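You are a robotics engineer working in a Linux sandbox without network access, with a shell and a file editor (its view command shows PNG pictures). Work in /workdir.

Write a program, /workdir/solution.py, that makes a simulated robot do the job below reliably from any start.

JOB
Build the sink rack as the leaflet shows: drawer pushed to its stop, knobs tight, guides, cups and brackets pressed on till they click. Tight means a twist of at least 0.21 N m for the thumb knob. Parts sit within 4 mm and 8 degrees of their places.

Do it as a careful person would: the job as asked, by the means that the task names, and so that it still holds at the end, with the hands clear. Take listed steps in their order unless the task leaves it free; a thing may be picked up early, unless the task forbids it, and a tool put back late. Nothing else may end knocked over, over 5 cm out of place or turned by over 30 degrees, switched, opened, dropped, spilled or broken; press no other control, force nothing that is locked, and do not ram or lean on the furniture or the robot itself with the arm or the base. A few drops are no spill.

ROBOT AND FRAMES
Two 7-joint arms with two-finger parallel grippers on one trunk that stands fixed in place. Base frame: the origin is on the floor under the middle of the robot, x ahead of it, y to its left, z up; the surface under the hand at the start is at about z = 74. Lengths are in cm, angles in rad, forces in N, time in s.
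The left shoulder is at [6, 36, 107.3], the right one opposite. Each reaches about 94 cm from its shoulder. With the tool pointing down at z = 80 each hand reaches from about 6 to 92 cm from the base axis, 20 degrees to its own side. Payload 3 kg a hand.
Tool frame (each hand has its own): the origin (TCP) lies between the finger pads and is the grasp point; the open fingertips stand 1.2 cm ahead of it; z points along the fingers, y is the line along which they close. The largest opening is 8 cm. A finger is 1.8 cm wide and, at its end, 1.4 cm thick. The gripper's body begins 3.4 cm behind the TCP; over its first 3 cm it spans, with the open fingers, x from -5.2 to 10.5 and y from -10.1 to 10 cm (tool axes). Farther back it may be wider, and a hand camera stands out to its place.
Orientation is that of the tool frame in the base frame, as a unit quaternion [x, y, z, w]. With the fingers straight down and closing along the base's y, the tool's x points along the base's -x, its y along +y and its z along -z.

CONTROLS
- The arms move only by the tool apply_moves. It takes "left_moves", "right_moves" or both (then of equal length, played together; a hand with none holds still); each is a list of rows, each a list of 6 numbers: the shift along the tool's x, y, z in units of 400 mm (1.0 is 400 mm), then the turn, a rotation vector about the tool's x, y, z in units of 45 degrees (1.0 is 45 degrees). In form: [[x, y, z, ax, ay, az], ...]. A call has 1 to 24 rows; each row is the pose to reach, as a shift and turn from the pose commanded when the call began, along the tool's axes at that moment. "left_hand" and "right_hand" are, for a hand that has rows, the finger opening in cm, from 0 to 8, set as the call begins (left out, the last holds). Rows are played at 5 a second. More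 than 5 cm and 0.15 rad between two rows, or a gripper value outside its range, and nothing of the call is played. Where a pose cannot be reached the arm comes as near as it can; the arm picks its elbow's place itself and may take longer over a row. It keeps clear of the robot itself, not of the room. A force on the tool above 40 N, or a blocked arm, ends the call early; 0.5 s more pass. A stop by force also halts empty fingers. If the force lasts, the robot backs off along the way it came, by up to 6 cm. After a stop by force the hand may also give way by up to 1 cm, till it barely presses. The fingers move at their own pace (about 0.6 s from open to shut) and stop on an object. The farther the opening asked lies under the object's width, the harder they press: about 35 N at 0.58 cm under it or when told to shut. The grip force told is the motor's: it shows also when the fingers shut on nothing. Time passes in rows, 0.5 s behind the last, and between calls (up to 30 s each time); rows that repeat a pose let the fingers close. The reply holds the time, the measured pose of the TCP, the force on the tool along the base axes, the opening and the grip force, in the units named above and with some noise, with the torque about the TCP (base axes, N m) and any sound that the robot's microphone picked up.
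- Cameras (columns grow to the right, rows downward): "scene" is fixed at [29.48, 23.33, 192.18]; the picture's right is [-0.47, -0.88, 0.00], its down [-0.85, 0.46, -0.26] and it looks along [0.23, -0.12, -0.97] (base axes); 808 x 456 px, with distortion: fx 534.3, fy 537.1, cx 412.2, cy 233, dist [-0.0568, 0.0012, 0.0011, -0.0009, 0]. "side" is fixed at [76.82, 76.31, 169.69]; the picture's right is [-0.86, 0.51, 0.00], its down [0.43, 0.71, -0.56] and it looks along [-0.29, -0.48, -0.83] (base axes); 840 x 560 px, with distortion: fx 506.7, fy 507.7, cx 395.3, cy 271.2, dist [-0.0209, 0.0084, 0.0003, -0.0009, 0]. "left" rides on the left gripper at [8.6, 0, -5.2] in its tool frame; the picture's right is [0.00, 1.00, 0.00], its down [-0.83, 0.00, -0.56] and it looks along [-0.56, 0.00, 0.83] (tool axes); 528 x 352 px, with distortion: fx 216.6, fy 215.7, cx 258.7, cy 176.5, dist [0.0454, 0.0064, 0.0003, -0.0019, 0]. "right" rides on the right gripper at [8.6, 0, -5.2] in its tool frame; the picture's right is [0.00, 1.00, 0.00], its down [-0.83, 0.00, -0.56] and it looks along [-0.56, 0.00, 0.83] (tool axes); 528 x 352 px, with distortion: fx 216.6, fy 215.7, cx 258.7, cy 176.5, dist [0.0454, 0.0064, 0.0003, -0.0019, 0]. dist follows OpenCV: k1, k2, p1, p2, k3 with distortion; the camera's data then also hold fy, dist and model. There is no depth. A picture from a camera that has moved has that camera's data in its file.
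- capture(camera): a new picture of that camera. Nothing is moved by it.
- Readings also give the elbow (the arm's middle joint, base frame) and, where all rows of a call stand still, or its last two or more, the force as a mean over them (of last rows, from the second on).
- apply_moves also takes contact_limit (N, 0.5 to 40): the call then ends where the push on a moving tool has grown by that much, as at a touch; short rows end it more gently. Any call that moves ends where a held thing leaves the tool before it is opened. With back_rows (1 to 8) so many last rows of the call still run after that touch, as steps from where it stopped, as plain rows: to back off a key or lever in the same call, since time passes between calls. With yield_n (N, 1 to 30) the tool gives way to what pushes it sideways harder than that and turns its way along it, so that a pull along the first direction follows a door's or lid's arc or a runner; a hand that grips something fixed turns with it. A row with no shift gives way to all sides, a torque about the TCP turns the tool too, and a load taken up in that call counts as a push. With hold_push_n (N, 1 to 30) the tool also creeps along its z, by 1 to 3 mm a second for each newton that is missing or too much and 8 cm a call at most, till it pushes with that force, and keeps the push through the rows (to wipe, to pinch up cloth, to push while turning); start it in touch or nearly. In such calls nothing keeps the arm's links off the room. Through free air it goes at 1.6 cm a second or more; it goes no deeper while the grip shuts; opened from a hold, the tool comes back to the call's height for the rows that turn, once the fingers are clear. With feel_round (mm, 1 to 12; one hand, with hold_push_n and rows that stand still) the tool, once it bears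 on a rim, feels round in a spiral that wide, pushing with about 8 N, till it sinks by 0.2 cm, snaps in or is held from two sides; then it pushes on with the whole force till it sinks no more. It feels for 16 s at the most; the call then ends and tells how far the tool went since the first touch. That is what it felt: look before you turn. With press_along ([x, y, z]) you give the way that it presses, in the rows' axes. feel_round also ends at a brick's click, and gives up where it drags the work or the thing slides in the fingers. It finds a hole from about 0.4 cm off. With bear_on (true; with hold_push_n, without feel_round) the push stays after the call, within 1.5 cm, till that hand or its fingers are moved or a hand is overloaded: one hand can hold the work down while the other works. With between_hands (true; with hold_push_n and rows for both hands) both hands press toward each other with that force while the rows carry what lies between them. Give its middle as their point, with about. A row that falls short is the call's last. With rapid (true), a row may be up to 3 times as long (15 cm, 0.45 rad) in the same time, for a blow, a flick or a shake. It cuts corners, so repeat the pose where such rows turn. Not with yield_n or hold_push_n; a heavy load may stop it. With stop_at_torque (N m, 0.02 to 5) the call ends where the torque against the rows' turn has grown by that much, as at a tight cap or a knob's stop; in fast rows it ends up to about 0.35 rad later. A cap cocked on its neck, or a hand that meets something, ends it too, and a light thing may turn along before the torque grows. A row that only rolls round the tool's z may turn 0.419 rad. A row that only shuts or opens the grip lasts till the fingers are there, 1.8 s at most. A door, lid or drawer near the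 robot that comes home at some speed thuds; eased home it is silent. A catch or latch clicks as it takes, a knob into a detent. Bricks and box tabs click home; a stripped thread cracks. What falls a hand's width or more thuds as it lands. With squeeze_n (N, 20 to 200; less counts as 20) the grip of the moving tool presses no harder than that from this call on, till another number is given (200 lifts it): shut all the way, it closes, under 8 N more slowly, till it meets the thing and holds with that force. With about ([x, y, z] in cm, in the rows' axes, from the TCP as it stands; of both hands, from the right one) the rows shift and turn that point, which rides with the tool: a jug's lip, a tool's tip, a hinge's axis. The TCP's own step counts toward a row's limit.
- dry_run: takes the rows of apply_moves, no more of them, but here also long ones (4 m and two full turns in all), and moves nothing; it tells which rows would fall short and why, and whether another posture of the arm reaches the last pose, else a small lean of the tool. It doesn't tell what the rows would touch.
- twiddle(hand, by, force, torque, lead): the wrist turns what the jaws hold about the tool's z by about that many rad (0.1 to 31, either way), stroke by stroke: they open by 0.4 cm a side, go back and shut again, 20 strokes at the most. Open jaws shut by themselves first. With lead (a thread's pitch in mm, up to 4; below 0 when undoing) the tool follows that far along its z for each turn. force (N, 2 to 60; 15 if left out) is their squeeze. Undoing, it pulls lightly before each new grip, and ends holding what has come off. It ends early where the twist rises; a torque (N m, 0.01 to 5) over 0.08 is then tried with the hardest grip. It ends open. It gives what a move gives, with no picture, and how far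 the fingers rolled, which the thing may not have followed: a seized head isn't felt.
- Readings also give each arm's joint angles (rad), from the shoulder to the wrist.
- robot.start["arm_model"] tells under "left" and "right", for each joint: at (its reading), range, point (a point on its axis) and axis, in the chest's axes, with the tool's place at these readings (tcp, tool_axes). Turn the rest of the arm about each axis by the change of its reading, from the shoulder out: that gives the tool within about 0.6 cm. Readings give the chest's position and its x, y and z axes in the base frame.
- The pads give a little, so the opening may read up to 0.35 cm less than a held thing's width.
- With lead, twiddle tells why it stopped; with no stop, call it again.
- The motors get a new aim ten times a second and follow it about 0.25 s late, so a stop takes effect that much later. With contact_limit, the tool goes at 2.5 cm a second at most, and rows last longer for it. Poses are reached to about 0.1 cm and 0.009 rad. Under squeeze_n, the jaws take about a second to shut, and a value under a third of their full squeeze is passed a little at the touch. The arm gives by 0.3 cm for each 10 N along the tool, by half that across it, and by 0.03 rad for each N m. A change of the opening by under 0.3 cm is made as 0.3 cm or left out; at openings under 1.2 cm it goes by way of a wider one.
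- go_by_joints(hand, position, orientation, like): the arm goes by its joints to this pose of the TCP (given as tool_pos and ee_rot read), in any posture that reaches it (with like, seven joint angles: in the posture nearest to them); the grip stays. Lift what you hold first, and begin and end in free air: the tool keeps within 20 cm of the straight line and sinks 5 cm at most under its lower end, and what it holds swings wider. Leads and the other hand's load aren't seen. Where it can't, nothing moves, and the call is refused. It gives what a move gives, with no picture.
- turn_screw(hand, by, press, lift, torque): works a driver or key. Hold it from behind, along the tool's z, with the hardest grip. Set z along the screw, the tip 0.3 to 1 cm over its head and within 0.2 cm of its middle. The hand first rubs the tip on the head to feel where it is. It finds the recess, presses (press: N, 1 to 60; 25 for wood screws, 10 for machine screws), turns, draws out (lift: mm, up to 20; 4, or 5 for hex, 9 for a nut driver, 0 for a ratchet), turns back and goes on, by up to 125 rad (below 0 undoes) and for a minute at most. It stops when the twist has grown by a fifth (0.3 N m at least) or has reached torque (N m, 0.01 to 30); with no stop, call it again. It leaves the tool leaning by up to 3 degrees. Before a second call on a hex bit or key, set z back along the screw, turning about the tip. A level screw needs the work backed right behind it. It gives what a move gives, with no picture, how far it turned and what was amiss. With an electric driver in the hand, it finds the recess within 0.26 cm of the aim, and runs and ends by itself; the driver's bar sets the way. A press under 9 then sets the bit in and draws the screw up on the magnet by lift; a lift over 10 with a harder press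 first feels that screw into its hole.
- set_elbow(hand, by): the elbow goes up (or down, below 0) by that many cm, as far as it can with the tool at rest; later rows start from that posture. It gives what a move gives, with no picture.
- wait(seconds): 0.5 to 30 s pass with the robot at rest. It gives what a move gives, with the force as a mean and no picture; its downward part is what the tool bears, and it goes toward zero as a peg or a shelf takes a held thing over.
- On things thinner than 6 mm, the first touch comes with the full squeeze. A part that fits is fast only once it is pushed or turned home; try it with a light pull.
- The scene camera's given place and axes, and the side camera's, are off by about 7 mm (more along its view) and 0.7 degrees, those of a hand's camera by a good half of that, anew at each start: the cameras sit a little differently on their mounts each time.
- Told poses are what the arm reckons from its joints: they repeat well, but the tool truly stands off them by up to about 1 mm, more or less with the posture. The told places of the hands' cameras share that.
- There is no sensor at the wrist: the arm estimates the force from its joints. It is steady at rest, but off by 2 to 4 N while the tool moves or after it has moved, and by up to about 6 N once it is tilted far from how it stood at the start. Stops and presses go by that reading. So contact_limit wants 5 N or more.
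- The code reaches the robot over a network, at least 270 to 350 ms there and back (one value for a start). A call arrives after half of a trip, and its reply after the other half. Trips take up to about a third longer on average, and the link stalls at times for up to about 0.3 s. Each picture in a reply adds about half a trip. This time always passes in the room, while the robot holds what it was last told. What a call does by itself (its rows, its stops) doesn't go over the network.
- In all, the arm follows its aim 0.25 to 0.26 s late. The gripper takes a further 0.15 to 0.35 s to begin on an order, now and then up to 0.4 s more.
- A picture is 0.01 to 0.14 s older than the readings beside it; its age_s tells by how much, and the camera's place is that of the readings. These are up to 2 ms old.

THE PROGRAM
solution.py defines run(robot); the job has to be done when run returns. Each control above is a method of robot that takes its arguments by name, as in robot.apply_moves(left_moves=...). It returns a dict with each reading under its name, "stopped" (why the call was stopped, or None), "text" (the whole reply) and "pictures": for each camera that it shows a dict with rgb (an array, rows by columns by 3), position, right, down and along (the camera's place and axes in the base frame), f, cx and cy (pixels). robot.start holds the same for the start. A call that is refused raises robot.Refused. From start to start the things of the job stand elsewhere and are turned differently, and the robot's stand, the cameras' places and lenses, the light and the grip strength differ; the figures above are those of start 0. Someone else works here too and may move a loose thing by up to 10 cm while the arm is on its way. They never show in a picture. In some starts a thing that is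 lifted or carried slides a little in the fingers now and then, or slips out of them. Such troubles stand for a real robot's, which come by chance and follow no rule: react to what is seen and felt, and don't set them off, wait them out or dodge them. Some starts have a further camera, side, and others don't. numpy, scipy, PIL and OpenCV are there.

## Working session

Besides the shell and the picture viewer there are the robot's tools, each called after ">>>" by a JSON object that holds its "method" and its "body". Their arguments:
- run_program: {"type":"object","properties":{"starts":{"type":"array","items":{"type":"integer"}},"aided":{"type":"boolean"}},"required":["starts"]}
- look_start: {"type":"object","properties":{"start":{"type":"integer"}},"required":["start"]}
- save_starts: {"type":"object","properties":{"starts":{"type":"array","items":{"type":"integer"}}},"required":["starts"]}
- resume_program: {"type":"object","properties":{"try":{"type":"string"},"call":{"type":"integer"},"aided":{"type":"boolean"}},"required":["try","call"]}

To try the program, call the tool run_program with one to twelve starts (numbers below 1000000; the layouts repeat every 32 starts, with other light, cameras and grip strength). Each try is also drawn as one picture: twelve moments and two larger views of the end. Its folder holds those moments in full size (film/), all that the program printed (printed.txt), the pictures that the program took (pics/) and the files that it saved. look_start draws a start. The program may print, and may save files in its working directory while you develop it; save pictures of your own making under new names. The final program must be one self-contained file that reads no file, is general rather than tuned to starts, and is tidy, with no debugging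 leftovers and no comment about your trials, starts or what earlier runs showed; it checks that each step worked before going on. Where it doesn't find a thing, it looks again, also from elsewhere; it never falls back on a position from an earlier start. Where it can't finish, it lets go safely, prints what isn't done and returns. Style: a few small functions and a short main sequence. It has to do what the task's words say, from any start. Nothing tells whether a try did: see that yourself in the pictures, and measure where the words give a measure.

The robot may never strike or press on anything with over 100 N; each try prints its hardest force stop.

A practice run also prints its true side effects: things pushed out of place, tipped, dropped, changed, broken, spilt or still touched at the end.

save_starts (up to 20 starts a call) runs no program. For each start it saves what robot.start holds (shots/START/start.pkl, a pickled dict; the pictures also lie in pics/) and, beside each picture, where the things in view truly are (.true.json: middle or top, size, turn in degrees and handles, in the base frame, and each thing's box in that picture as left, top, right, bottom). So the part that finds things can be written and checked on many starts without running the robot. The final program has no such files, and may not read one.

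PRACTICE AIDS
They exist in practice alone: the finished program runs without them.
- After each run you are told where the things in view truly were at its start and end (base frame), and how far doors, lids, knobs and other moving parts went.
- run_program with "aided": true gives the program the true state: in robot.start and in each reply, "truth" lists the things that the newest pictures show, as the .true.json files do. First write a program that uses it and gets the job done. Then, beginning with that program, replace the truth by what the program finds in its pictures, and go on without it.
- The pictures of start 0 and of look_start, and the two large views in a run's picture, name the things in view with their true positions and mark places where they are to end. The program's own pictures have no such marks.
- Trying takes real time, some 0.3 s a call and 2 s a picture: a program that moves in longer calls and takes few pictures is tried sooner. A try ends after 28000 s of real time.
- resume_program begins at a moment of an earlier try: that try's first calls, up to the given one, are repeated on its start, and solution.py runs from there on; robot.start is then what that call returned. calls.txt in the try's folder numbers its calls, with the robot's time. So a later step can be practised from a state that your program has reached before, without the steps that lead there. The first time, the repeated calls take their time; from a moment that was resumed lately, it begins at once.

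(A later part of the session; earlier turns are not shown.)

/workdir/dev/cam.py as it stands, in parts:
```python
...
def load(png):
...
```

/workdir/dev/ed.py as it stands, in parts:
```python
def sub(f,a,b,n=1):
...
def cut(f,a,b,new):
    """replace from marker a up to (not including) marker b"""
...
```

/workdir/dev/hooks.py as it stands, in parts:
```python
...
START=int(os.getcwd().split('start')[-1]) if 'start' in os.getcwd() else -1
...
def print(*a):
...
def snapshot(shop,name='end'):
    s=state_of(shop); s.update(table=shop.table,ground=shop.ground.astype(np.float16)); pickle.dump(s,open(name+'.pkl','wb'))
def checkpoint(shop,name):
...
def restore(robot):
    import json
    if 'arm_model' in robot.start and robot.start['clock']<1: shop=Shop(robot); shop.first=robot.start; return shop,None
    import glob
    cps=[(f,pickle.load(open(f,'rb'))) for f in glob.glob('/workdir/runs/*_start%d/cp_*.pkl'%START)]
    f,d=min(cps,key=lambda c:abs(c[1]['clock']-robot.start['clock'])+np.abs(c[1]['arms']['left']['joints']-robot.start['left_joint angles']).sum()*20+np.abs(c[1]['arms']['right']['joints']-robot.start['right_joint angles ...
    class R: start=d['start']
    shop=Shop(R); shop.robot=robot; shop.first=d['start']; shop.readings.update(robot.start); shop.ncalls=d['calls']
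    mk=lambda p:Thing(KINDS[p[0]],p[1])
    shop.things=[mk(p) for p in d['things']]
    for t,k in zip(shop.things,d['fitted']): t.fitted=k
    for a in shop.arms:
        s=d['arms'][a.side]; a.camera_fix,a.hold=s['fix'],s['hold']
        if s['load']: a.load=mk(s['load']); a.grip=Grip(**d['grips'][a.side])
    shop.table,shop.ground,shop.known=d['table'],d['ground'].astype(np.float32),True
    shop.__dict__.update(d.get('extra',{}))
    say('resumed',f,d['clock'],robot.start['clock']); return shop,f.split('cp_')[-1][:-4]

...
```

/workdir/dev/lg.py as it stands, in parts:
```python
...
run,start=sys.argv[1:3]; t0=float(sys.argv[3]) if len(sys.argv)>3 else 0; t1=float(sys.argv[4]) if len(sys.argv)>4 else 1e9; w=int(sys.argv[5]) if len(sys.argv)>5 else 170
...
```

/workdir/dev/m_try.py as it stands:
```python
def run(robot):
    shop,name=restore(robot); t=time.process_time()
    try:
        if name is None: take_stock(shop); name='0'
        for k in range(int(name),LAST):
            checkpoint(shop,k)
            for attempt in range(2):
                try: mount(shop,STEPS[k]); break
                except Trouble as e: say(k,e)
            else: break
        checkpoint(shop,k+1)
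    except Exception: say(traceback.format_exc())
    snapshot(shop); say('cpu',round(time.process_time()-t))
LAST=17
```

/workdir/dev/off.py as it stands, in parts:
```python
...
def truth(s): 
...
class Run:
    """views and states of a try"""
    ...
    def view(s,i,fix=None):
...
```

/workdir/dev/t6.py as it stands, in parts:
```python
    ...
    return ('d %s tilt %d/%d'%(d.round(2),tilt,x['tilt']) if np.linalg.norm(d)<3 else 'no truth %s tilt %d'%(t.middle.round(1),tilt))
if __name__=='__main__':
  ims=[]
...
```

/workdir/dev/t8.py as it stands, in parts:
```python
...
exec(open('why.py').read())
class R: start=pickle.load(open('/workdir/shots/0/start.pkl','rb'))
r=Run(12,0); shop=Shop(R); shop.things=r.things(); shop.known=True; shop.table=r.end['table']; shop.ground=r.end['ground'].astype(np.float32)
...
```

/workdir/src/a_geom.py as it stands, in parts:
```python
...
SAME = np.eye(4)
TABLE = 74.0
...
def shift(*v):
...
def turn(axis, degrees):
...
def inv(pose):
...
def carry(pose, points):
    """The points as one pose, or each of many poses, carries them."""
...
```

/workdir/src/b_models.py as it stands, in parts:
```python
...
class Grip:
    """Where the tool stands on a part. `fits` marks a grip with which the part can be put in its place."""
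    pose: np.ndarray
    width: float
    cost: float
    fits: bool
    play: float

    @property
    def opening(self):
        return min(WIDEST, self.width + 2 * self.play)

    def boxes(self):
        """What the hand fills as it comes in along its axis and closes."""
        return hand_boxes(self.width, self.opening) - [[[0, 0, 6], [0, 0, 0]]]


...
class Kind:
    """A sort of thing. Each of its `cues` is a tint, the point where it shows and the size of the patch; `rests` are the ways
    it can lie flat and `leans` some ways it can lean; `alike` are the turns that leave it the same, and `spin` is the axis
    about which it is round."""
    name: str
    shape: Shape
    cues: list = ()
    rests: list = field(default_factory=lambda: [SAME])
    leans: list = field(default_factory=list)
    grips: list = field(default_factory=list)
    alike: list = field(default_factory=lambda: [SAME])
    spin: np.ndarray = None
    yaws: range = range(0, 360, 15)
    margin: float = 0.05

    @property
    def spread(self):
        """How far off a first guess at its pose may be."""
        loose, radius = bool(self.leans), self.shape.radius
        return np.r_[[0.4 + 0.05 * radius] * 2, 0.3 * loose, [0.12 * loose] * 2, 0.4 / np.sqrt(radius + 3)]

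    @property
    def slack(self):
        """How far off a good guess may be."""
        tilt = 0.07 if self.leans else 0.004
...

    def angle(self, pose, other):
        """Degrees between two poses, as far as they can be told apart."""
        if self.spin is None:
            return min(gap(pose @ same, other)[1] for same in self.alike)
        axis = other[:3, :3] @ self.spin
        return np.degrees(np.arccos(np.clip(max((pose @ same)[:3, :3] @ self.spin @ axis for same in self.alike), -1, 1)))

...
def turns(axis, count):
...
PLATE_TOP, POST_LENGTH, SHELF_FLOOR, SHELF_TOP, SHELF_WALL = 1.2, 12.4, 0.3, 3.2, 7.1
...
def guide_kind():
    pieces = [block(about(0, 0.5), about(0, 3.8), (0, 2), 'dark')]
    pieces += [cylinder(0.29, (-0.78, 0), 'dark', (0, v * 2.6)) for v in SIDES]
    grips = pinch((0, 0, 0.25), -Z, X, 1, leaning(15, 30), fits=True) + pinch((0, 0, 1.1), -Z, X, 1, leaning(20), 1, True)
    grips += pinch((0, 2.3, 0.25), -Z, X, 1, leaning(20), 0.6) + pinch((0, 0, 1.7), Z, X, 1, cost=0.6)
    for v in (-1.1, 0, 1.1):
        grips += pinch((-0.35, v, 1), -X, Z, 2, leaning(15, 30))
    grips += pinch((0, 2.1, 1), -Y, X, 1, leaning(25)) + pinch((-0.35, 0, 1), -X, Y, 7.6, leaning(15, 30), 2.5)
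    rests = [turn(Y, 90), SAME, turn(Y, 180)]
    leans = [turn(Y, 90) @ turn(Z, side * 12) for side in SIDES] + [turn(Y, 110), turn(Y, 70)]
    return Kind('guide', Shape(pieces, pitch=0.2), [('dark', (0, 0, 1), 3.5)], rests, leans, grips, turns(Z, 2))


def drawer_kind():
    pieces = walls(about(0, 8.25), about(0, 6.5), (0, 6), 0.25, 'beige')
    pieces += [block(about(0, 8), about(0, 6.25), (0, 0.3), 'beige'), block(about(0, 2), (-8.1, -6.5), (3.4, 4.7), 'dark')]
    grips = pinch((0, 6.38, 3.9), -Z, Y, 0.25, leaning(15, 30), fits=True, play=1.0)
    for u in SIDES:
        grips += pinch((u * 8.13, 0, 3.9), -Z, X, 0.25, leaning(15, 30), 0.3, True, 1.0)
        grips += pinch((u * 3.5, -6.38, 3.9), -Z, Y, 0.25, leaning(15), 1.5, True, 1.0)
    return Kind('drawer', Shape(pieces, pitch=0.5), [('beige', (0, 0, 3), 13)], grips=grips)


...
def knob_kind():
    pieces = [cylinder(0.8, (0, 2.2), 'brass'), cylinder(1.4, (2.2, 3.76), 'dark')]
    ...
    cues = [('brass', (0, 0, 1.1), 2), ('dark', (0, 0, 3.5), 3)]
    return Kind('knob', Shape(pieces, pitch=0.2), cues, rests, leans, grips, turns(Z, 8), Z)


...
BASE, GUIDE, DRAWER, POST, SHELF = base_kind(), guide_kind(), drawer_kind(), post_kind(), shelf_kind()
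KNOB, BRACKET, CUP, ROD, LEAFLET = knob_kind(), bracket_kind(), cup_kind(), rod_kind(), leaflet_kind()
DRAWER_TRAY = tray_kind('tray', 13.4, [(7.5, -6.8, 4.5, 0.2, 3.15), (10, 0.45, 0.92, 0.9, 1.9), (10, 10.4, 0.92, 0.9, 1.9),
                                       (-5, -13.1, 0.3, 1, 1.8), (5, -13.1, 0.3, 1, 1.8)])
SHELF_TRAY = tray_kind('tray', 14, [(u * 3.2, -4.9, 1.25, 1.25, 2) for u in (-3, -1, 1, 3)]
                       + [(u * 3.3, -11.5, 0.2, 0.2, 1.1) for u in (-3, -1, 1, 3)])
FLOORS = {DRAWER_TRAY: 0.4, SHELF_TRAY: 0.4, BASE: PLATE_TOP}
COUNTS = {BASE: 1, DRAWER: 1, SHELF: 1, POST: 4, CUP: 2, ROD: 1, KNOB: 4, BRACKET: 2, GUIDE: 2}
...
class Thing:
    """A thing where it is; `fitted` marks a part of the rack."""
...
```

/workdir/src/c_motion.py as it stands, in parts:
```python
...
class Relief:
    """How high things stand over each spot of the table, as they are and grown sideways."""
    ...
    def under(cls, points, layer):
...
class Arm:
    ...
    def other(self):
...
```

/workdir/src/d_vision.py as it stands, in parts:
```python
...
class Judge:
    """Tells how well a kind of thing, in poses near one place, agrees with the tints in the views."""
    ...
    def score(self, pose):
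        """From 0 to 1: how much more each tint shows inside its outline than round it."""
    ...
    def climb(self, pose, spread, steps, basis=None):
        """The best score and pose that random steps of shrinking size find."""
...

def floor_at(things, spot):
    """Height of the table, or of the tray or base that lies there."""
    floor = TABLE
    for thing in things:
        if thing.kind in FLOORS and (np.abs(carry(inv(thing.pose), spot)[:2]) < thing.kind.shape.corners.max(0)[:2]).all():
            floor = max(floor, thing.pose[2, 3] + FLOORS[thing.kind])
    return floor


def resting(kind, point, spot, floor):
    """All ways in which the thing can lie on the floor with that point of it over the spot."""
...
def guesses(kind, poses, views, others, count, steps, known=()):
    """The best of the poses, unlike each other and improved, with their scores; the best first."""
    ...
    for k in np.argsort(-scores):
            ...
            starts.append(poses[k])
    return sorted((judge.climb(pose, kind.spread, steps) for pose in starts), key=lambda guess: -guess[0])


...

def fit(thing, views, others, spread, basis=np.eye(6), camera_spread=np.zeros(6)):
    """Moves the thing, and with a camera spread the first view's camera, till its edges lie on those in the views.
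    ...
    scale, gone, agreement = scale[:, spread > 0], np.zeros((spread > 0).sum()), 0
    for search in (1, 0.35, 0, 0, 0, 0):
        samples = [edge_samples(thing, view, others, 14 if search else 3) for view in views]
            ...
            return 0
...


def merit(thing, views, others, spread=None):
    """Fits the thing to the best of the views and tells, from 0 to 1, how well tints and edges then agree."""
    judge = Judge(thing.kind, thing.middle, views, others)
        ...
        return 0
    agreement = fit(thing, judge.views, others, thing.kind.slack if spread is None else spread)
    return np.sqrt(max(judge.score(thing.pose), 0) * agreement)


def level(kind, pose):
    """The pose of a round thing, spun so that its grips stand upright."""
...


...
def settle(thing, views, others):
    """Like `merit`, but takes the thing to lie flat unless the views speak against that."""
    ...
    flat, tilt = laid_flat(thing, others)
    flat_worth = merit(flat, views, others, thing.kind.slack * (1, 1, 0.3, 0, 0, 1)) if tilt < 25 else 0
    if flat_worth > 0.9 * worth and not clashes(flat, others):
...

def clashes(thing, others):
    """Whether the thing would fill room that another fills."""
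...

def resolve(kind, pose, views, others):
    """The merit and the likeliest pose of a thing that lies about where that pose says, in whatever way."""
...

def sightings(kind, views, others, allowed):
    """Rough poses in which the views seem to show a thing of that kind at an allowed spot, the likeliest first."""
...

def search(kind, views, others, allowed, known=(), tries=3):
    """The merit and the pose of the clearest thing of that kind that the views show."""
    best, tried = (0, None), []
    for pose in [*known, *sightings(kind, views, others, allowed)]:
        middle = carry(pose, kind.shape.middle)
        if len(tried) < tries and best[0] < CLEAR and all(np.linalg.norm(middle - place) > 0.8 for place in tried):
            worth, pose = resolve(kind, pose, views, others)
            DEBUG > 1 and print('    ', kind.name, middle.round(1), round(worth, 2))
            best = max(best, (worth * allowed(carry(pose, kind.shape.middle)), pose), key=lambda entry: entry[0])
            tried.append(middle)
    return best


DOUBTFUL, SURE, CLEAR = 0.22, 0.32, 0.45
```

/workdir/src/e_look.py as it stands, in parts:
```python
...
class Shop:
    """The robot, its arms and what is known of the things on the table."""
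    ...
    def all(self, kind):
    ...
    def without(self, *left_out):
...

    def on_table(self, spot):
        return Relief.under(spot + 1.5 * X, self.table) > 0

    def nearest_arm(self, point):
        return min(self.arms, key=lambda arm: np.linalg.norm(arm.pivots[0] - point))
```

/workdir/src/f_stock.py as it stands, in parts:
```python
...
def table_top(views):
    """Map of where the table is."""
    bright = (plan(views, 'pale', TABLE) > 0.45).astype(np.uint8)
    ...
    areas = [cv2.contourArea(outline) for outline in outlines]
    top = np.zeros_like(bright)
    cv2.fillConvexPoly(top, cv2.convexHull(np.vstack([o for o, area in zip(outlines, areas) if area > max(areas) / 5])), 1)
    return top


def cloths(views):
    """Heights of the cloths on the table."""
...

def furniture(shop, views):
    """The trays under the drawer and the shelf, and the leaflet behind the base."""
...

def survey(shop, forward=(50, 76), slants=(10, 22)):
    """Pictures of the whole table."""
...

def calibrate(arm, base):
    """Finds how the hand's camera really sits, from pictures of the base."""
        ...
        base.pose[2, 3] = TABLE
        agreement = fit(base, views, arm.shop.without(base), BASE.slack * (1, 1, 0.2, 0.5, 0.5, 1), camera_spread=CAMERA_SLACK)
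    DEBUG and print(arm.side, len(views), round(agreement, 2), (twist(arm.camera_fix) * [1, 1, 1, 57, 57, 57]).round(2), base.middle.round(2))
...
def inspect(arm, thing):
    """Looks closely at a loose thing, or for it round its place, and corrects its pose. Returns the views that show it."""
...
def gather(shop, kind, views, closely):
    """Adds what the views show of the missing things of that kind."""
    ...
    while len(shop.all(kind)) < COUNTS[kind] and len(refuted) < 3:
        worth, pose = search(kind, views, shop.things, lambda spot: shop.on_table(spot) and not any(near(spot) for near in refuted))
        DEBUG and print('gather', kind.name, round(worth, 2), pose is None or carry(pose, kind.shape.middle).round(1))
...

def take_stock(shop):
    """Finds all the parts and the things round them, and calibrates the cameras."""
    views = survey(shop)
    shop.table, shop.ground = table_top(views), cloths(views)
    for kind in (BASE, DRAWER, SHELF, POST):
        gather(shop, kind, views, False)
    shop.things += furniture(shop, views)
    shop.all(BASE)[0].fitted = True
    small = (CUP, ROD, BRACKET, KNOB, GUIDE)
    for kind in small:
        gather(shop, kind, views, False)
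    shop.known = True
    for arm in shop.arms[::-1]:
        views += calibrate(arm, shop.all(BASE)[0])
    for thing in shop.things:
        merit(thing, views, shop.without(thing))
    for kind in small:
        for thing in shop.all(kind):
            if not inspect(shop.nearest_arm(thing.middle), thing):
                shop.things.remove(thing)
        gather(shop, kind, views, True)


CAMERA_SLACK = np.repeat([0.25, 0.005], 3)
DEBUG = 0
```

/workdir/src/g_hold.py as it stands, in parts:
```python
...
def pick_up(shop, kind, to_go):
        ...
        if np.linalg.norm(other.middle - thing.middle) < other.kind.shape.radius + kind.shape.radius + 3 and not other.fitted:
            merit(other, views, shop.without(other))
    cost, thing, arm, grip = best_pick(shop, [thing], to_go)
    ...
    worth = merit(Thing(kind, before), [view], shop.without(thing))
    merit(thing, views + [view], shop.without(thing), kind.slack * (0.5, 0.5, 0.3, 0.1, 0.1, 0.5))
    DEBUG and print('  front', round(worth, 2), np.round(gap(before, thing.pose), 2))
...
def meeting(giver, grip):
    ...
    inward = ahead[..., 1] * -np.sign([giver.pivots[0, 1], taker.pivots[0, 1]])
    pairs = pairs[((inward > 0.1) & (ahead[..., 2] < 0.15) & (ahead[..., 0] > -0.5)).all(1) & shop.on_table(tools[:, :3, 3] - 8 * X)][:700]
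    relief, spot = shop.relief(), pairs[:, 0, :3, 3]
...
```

View /workdir/v/a.png

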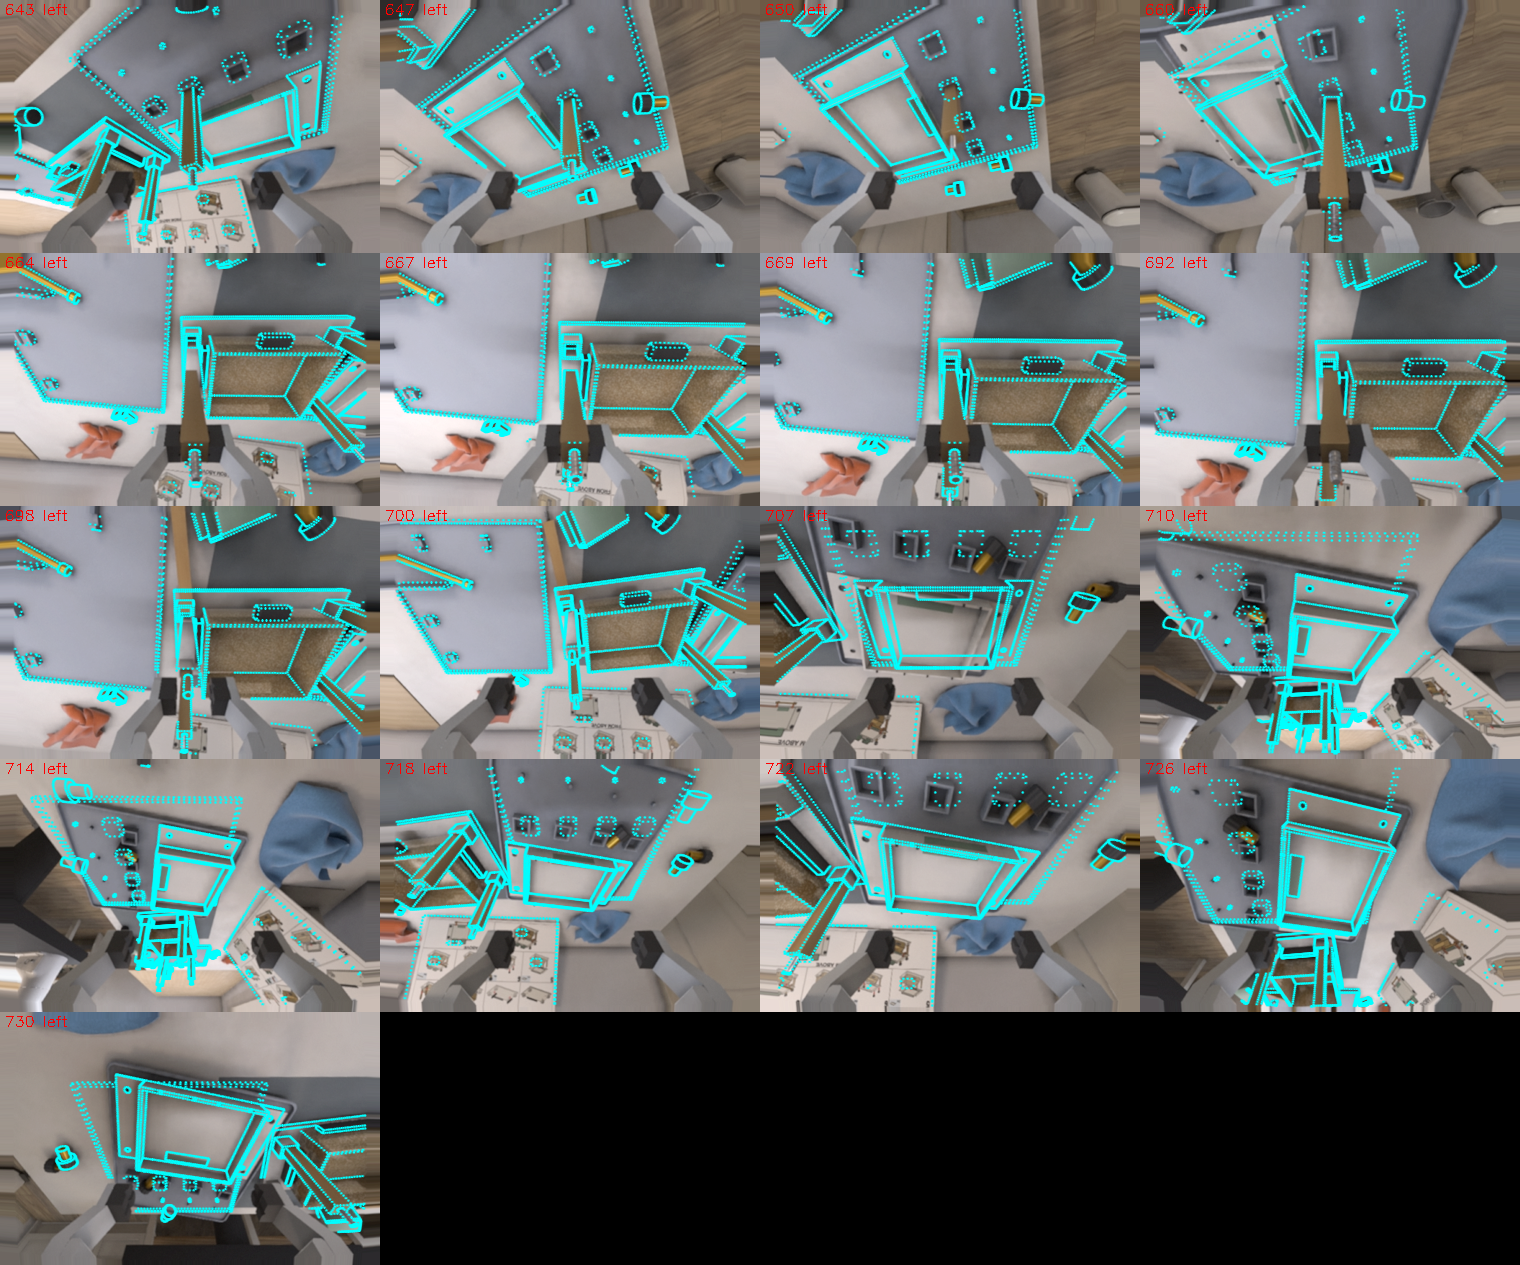

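```bash
cd /workdir/dev
python - <<'E'
from ed import *
cut('b_models.py','''    @property
    def spread''','''    def angle''','''    def levers(self, pose):
        """How far the thing, in that pose, reaches out from each of the room's axes through its middle."""
        corners = (self.shape.corners - self.shape.middle) @ pose[:3, :3].T
        return np.sqrt(((corners ** 2).sum(1, keepdims=True) - corners ** 2).max(0))

    def spread(self, pose):
        """How far off a first guess at its pose may be."""
        loose, levers = bool(self.leans), self.levers(pose)
        return np.r_[[0.4 + 0.05 * self.shape.radius] * 2, 0.3 * loose, [0.12 * loose] * 2, 0.4 / np.sqrt(levers[2] + 3)]

    def slack(self, pose):
        """How far off a good guess may be."""
        turning = np.minimum(0.35 / self.levers(pose), 0.15)
        return np.r_[0.35, 0.35, 0.15, turning[:2] if self.leans else [0.004] * 2, turning[2]]

''')
sub('b_models.py','''`alike` are the turns that leave it the same, and `spin` is the axis
    about which it is round."""''','''`alike` are the turns that leave it the same, `twins` those that
    leave it nearly so, and `spin` is the axis about which it is round. `plain` is the merit that it has when well seen."""''')
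sub('b_models.py','''    margin: float = 0.05
''','''    margin: float = 0.05
    twins: list = ()
    plain: float = 0.55
''')
sub('b_models.py','rests, leans, grips, turns(Z, 2))','''rests, leans, grips, turns(Z, 2),
                twins=[shift(Z) @ roll @ shift(-Z) for roll in turns(Y, 4)[1:]])''')
sub('b_models.py',"13)], grips=grips)","13)], grips=grips, twins=[turn(Z, 180)])")
sub('b_models.py','rests, leans, grips, turns(Z, 8), Z)','rests, leans, grips, turns(Z, 16), Z)')
sub('b_models.py','BASE: PLATE_TOP}','BASE: PLATE_TOP, DRAWER: 0.3, SHELF: SHELF_FLOOR}')
sub('d_vision.py','judge.climb(pose, kind.spread, steps)','judge.climb(pose, kind.spread(pose), steps)')
sub('d_vision.py','thing.kind.slack if spread','thing.kind.slack(thing.pose) if spread')
sub('d_vision.py','thing.kind.slack * (1, 1, 0.3','thing.kind.slack(flat.pose) * (1, 1, 0.3')
sub('d_vision.py','camera_spread=np.zeros(6)):','camera_spread=np.zeros(6), searches=(1, 0.35)):')
sub('d_vision.py','for search in (1, 0.35, 0, 0, 0, 0):','for search in (*searches, 0, 0, 0, 0):')
sub('d_vision.py','''tells, from 0 to 1, how well''','''tells, from 0 to about 1, how well''')
sub('d_vision.py','''    return np.sqrt(max(judge.score(thing.pose), 0) * agreement)''','''    return np.sqrt(max(judge.score(thing.pose), 0) * agreement) / thing.kind.plain''')
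sub('d_vision.py','= 0.22, 0.32, 0.45','= 0.42, 0.6, 0.8')
sub('d_vision.py','''def floor_at(things, spot):
    """Height of the table, or of the tray or base that lies there."""
    floor = TABLE
    for thing in things:
        if thing.kind in FLOORS and (np.abs(carry(inv(thing.pose), spot)[:2]) < thing.kind.shape.corners.max(0)[:2]).all():
            floor = max(floor, thing.pose[2, 3] + FLOORS[thing.kind])
    return floor''','''def floor_at(things, spot):
    """Height of the table, or of the highest floor of a thing, under the spot."""
    floors = [thing.pose[2, 3] + FLOORS[thing.kind] for thing in things if thing.kind in FLOORS
              and (np.abs(carry(inv(thing.pose), spot)[:2]) < thing.kind.shape.corners.max(0)[:2]).all()]
    return max([TABLE] + [floor for floor in floors if floor < spot[2] + 1])''')
cut('d_vision.py','def resolve(','def sightings','''def weighed(kind, poses, views, others):
    """Merit and fitted pose for each of the poses."""
    things = [Thing(kind, pose) for pose in poses]
    return [(settle(thing, views, others) * (not clashes(thing, others)), thing.pose) for thing in things]


def best_of(found):
    return max([(0, None), *found], key=lambda entry: entry[0])


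def resolve(kind, pose, views, others):
    """The merit and the likeliest pose of a thing that lies about where that pose says, in whatever way."""
    found = [(0, pose)]
    for count, steps in ((4, 40), (6, 50)) if kind.leans else ((3, 70),):
        middle = carry(found[0][1], kind.shape.middle)
        poses = resting(kind, kind.shape.middle, middle, floor_at(others, middle))
        found = guesses(kind, poses, views, others, count, steps, [guess[1] for guess in found[:2]])
    return best_of(weighed(kind, [pose for score, pose in found[:3] if score > 0.8 * found[0][0]], views, others))


''')
cut('d_vision.py','def search(','DOUBTFUL, SURE','''def search(kind, views, others, allowed, known=(), tries=3):
    """The merit and the pose of the clearest thing of that kind that the views show, at a known pose or elsewhere."""
    def leads():
        yield from known
        yield from sightings(kind, views, others, allowed)

    best, tried = best_of(weighed(kind, known, views, others)), []
    for pose in leads() if best[0] < CLEAR else ():
        middle = carry(pose, kind.shape.middle)
        if all(np.linalg.norm(middle - place) > 0.8 for place in tried):
            tried.append(middle)
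            worth, pose = resolve(kind, pose, views, others)
            DEBUG > 1 and print('    ', kind.name, middle.round(1), round(worth, 2))
            best = best_of([best, (worth and worth * allowed(carry(pose, kind.shape.middle)), pose)])
        if len(tried) == tries or best[0] > CLEAR:
            break
    return best_of([best, *weighed(kind, [best[1] @ twin for twin in kind.twins if best[0] > DOUBTFUL / 2], views, others)])


''')
sub('f_stock.py','''    return top
''','''    return top
''')
cut('f_stock.py','def furniture','def survey','''def furnish(shop, kind, poses, views):
    """Adds a tray or the leaflet, which stands near one of the poses."""
    judge = Judge(kind, carry(np.array(poses), kind.shape.middle).mean(0), views, shop.things, 5)
    best = np.argsort([judge.score(pose) for pose in poses])[-3:]
    things = [Thing(kind, judge.climb(poses[k], kind.spread(poses[k]) / 2, 50)[1]) for k in best]
    shop.things.append(max(things, key=lambda thing: merit(thing, views, shop.things, kind.slack(thing.pose) * (2, 2, 0, 0, 0, 1))))


def behind(base):
    """Where the leaflet may stand."""
    return [shift(base.middle[0] + x, base.middle[1] + y, TABLE) @ turn(Z, yaw) @ LEAFLET.rests[0]
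            for x in np.arange(14, 31, 1.5) for y in np.arange(-9, 10, 1.5) for yaw in range(-105, -74, 6)]


def beneath(part):
    """Where the tray under a part may lie."""
    return [shift(part.middle[0] + x, part.middle[1] + y, TABLE) @ turn(Z, -90) for x in range(-17, 6, 2) for y in range(-13, 10, 2)]


''')
sub('f_stock.py','BASE.slack *','BASE.slack(base.pose) *')
cut('f_stock.py','def take_stock','CAMERA_SLACK =','''def take_stock(shop):
    """Finds all the parts and the things round them, and calibrates the cameras."""
    views = survey(shop)
    shop.table, cloth = table_top(views), cloths(views)
    for kind in (BASE, DRAWER, SHELF, POST, CUP):
        gather(shop, kind, views, False)
    base = shop.all(BASE)[0]
    furnish(shop, LEAFLET, behind(base), views)
    base.fitted, shop.known, shop.ground = True, True, np.maximum(cloth, TABLE + 4)
    for arm in shop.arms[::-1]:
        views += calibrate(arm, base)
    shop.things = shop.without(*shop.all(CUP))
    furnish(shop, DRAWER_TRAY, beneath(shop.all(DRAWER)[0]), views)
    furnish(shop, SHELF_TRAY, beneath(shop.all(SHELF)[0]), views)
    for thing in shop.without(base):
        (settle if thing.kind in COUNTS else refit)(thing, views, shop.without(thing))
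    small = (CUP, ROD, BRACKET, KNOB, GUIDE)
    for kind in small:
        gather(shop, kind, views, False)
    shop.table, shop.ground = table_top(views[:12]), cloths(views[:12])
    for kind in (DRAWER, *small):
        for thing in shop.all(kind):
            if not inspect(shop.nearest_arm(thing.middle), thing):
                shop.things.remove(thing)
        gather(shop, kind, views, True)


''')
sub('d_vision.py','''def level(kind''','''def refit(thing, views, others):
    """Fits a thing that can only have moved along the table."""
    return merit(thing, views, others, thing.kind.slack(thing.pose) * (1, 1, 0, 0, 0, 1))


def level(kind''')
sub('f_stock.py','''lambda spot: shop.on_table(spot) and''','''lambda spot: shop.on_table(spot, -3) and''')
sub('f_stock.py','''    top = np.zeros_like(bright)''','''    top = np.zeros_like(bright)''')
sub('f_stock.py','"""Map of where the table is."""','"""Map of how far inside the table\'s edge each spot is."""')
sub('f_stock.py','''    return top
''','''    return Relief.CELL * (cv2.distanceTransform(top, cv2.DIST_L2, 3) - cv2.distanceTransform(1 - top, cv2.DIST_L2, 3))
''')
cut('e_look.py','    def on_table','    def nearest_arm','''    def on_table(self, spot, margin):
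        return Relief.under(spot, self.table) > margin

''')
sub('g_hold.py','shop.on_table(tools[:, :3, 3] - 8 * X)','shop.on_table(tools[:, :3, 3], 8)')
sub('g_hold.py','kind.slack * (0.5','kind.slack(before) * (0.5')
sub('g_hold.py','            merit(other, views, shop.without(other))','            (settle if other.kind in COUNTS else refit)(other, views, shop.without(other))')
sub('/workdir/dev/hooks.py',"shop.table,shop.ground,shop.known=d['table'],","shop.table,shop.ground,shop.known=d['table'] if d['table'].dtype!=np.uint8 else d['table']*20.-10,")
sub('/workdir/dev/hooks.py',"table=shop.table,","table=None if shop.table is None else shop.table.astype(np.float16),",2)
E
cat > t10.py <<'E'
"""replays the vision part of the stock taking on saved views"""
from off import *
import sys,re
DEBUG=0
NAMES={'base':BASE,'drawer':DRAWER,'post':POST,'shelf':SHELF,'rod':ROD,'guide':GUIDE,'knob':KNOB,'cup':CUP,'bracket':BRACKET}
def err(t,s):
    c=[np.array(x['centre']) for x in truth(s) if x['name'].split()[-1]==t.kind.name]
    return min([np.linalg.norm(t.middle-x) for x in c]+[99])
class R: start=pickle.load(open('/workdir/shots/0/start.pkl','rb'))
def replay(run,s):
    r=Run(run,s); V=[r.view(i) for i in range(22)]; fixes={k:a.camera_fix for k,a in r.arms.items()}
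    for a in r.arms.values(): a.camera_fix=SAME
    shop=Shop(R); g=globals(); out=[]
    g['survey']=lambda shop:V[:12]
    def cal(arm,base):
        vs=[v for v in V[12:] if v.arm.side==arm.side]
        for _ in range(2):
            base.pose[2,3]=TABLE; fit(base,vs,shop.without(base),BASE.slack(base.pose)*(1,1,.2,.5,.5,1),camera_spread=CAMERA_SLACK)
        return vs
    g['calibrate']=cal; g['inspect']=lambda *a:True
    def se(kind,*a,**k):
        t=time.process_time(); w,p=_search(kind,*a,**k); out.append('%s %.2f %.1f (%.0fs)'%(kind.name,w,err(Thing(kind,p),s) if w else 0,time.process_time()-t)); return w,p
    g['search']=se; t=time.process_time(); take_stock(shop); g['search']=_search
    print(run,s,'cpu',round(time.process_time()-t),'; '.join(out))
    print('    ',[(x.kind.name,round(err(x,s),1)) for x in shop.things[:7]],[(x.middle[:2].round(1).tolist(),round(np.degrees(np.arctan2(x.pose[1,0],x.pose[0,0])),1)) for x in shop.things if x.kind in(DRAWER,DRAWER_TRAY,SHELF_TRAY)])
    return shop,V
_search=search
if __name__=='__main__':
    for a in sys.argv[1:]: replay(*map(int,a.split(':')))
E
(python t10.py 13:0 13:1 13:2 13:5 12:13 > /tmp/a.txt 2>&1 &  python t10.py 12:21 12:26 12:31 12:5 > /tmp/b.txt 2>&1; wait); cat /tmp/a.txt /tmp/b.txt | sed 's/np.float64//g'
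```

```text
Traceback (most recent call last):
  File "/workdir/dev/t10.py", line 29, in <module>
    for a in sys.argv[1:]: replay(*map(int,a.split(':')))
                           ~~~~~~^^^^^^^^^^^^^^^^^^^^^^^^
  File "/workdir/dev/t10.py", line 23, in replay
    g['search']=se; t=time.process_time(); take_stock(shop); g['search']=_search
                                           ~~~~~~~~~~^^^^^^
  File "/workdir/src/f_stock.py", line 105, in take_stock
    views = survey(shop)
  File "/workdir/src/f_stock.py", line 48, in survey
    views += look(arm, (x, y, TABLE), 33, 1, slants)
             ~~~~^^^^^^^^^^^^^^^^^^^^^^^^^^^^^^^^^^^
  File "/workdir/src/e_look.py", line 38, in look
    arm.travel(tools[best], None if arm.load else WIDEST)
    ~~~~~~~~~~^^^^^^^^^^^^^^^^^^^^^^^^^^^^^^^^^^^^^^^^^^^
  File "/workdir/src/c_motion.py", line 251, in travel
    stopped = self.play(poses + poses[-1:], opening)['stopped']
              ~~~~~~~~~^^^^^^^^^^^^^^^^^^^^^^^^^^^^^
  File "/workdir/src/c_motion.py", line 208, in play
    reply = self.shop.call('apply_moves', **{f'{self.side}_moves': rows.tolist()}, **options)
  File "/workdir/src/e_look.py", line 56, in call
    reply = getattr(self.robot, name)(**arguments)
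            ~~~~~~~^^^^^^^^^^^^^^^^^^
AttributeError: type object 'R' has no attribute 'apply_moves'
Traceback (most recent call last):
  File "/workdir/dev/t10.py", line 29, in <module>
    for a in sys.argv[1:]: replay(*map(int,a.split(':')))
                           ~~~~~~^^^^^^^^^^^^^^^^^^^^^^^^
  File "/workdir/dev/t10.py", line 23, in replay
    g['search']=se; t=time.process_time(); take_stock(shop); g['search']=_search
                                           ~~~~~~~~~~^^^^^^
  File "/workdir/src/f_stock.py", line 105, in take_stock
    views = survey(shop)
  File "/workdir/src/f_stock.py", line 48, in survey
    views += look(arm, (x, y, TABLE), 33, 1, slants)
             ~~~~^^^^^^^^^^^^^^^^^^^^^^^^^^^^^^^^^^^
  File "/workdir/src/e_look.py", line 38, in look
    arm.travel(tools[best], None if arm.load else WIDEST)
    ~~~~~~~~~~^^^^^^^^^^^^^^^^^^^^^^^^^^^^^^^^^^^^^^^^^^^
  File "/workdir/src/c_motion.py", line 251, in travel
    stopped = self.play(poses + poses[-1:], opening)['stopped']
              ~~~~~~~~~^^^^^^^^^^^^^^^^^^^^^^^^^^^^^
  File "/workdir/src/c_motion.py", line 208, in play
    reply = self.shop.call('apply_moves', **{f'{self.side}_moves': rows.tolist()}, **options)
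  File "/workdir/src/e_look.py", line 56, in call
    reply = getattr(self.robot, name)(**arguments)
            ~~~~~~~^^^^^^^^^^^^^^^^^^
AttributeError: type object 'R' has no attribute 'apply_moves'
```

```bash
cd /workdir; wc -l src/*.py dev/*.py; ls runs | tail -30
```

```text
   197 src/a_geom.py
   305 src/b_models.py
   279 src/c_motion.py
   420 src/d_vision.py
    76 src/e_look.py
   131 src/f_stock.py
   242 src/g_hold.py
   104 src/h_fit.py
     5 dev/build.py
    19 dev/c1.py
    34 dev/c2.py
    28 dev/cam.py
    15 dev/crop.py
   108 dev/devfit.py
    43 dev/e1.py
     7 dev/ed.py
    17 dev/f1.py
    12 dev/f2.py
    19 dev/f3.py
    13 dev/f4.py
    15 dev/f5.py
    25 dev/f6.py
    15 dev/f7.py
    11 dev/f8.py
    53 dev/hooks.py
     7 dev/lg.py
     4 dev/lib.py
     5 dev/m_stock.py
    17 dev/m_survey.py
    14 dev/m_try.py
    57 dev/models.py
    18 dev/mont.py
    70 dev/off.py
   159 dev/old_geom.py
    12 dev/p1.py
    23 dev/p2.py
    20 dev/p3.py
    10 dev/p4.py
     3 dev/sh.py
    12 dev/t1.py
    29 dev/t10.py
     8 dev/t2.py
    26 dev/t3.py
     9 dev/t4.py
     6 dev/t5.py
    19 dev/t6.py
    21 dev/t7.py
     8 dev/t8.py
    19 dev/t9.py
    10 dev/why.py
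    43 dev/xlib.py
  2822 total
008_start1
008_start2
008_start3
009_start0
009_start2
010_start0
010_start2
011_start0
011_start1
011_start10
011_start11
011_start13
011_start16
011_start17
011_start21
011_start26
011_start31
011_start5
011_start8
012_start0
012_start13
012_start21
012_start26
012_start31
012_start5
013_start0
013_start1
013_start2
013_start5
014_start5
```

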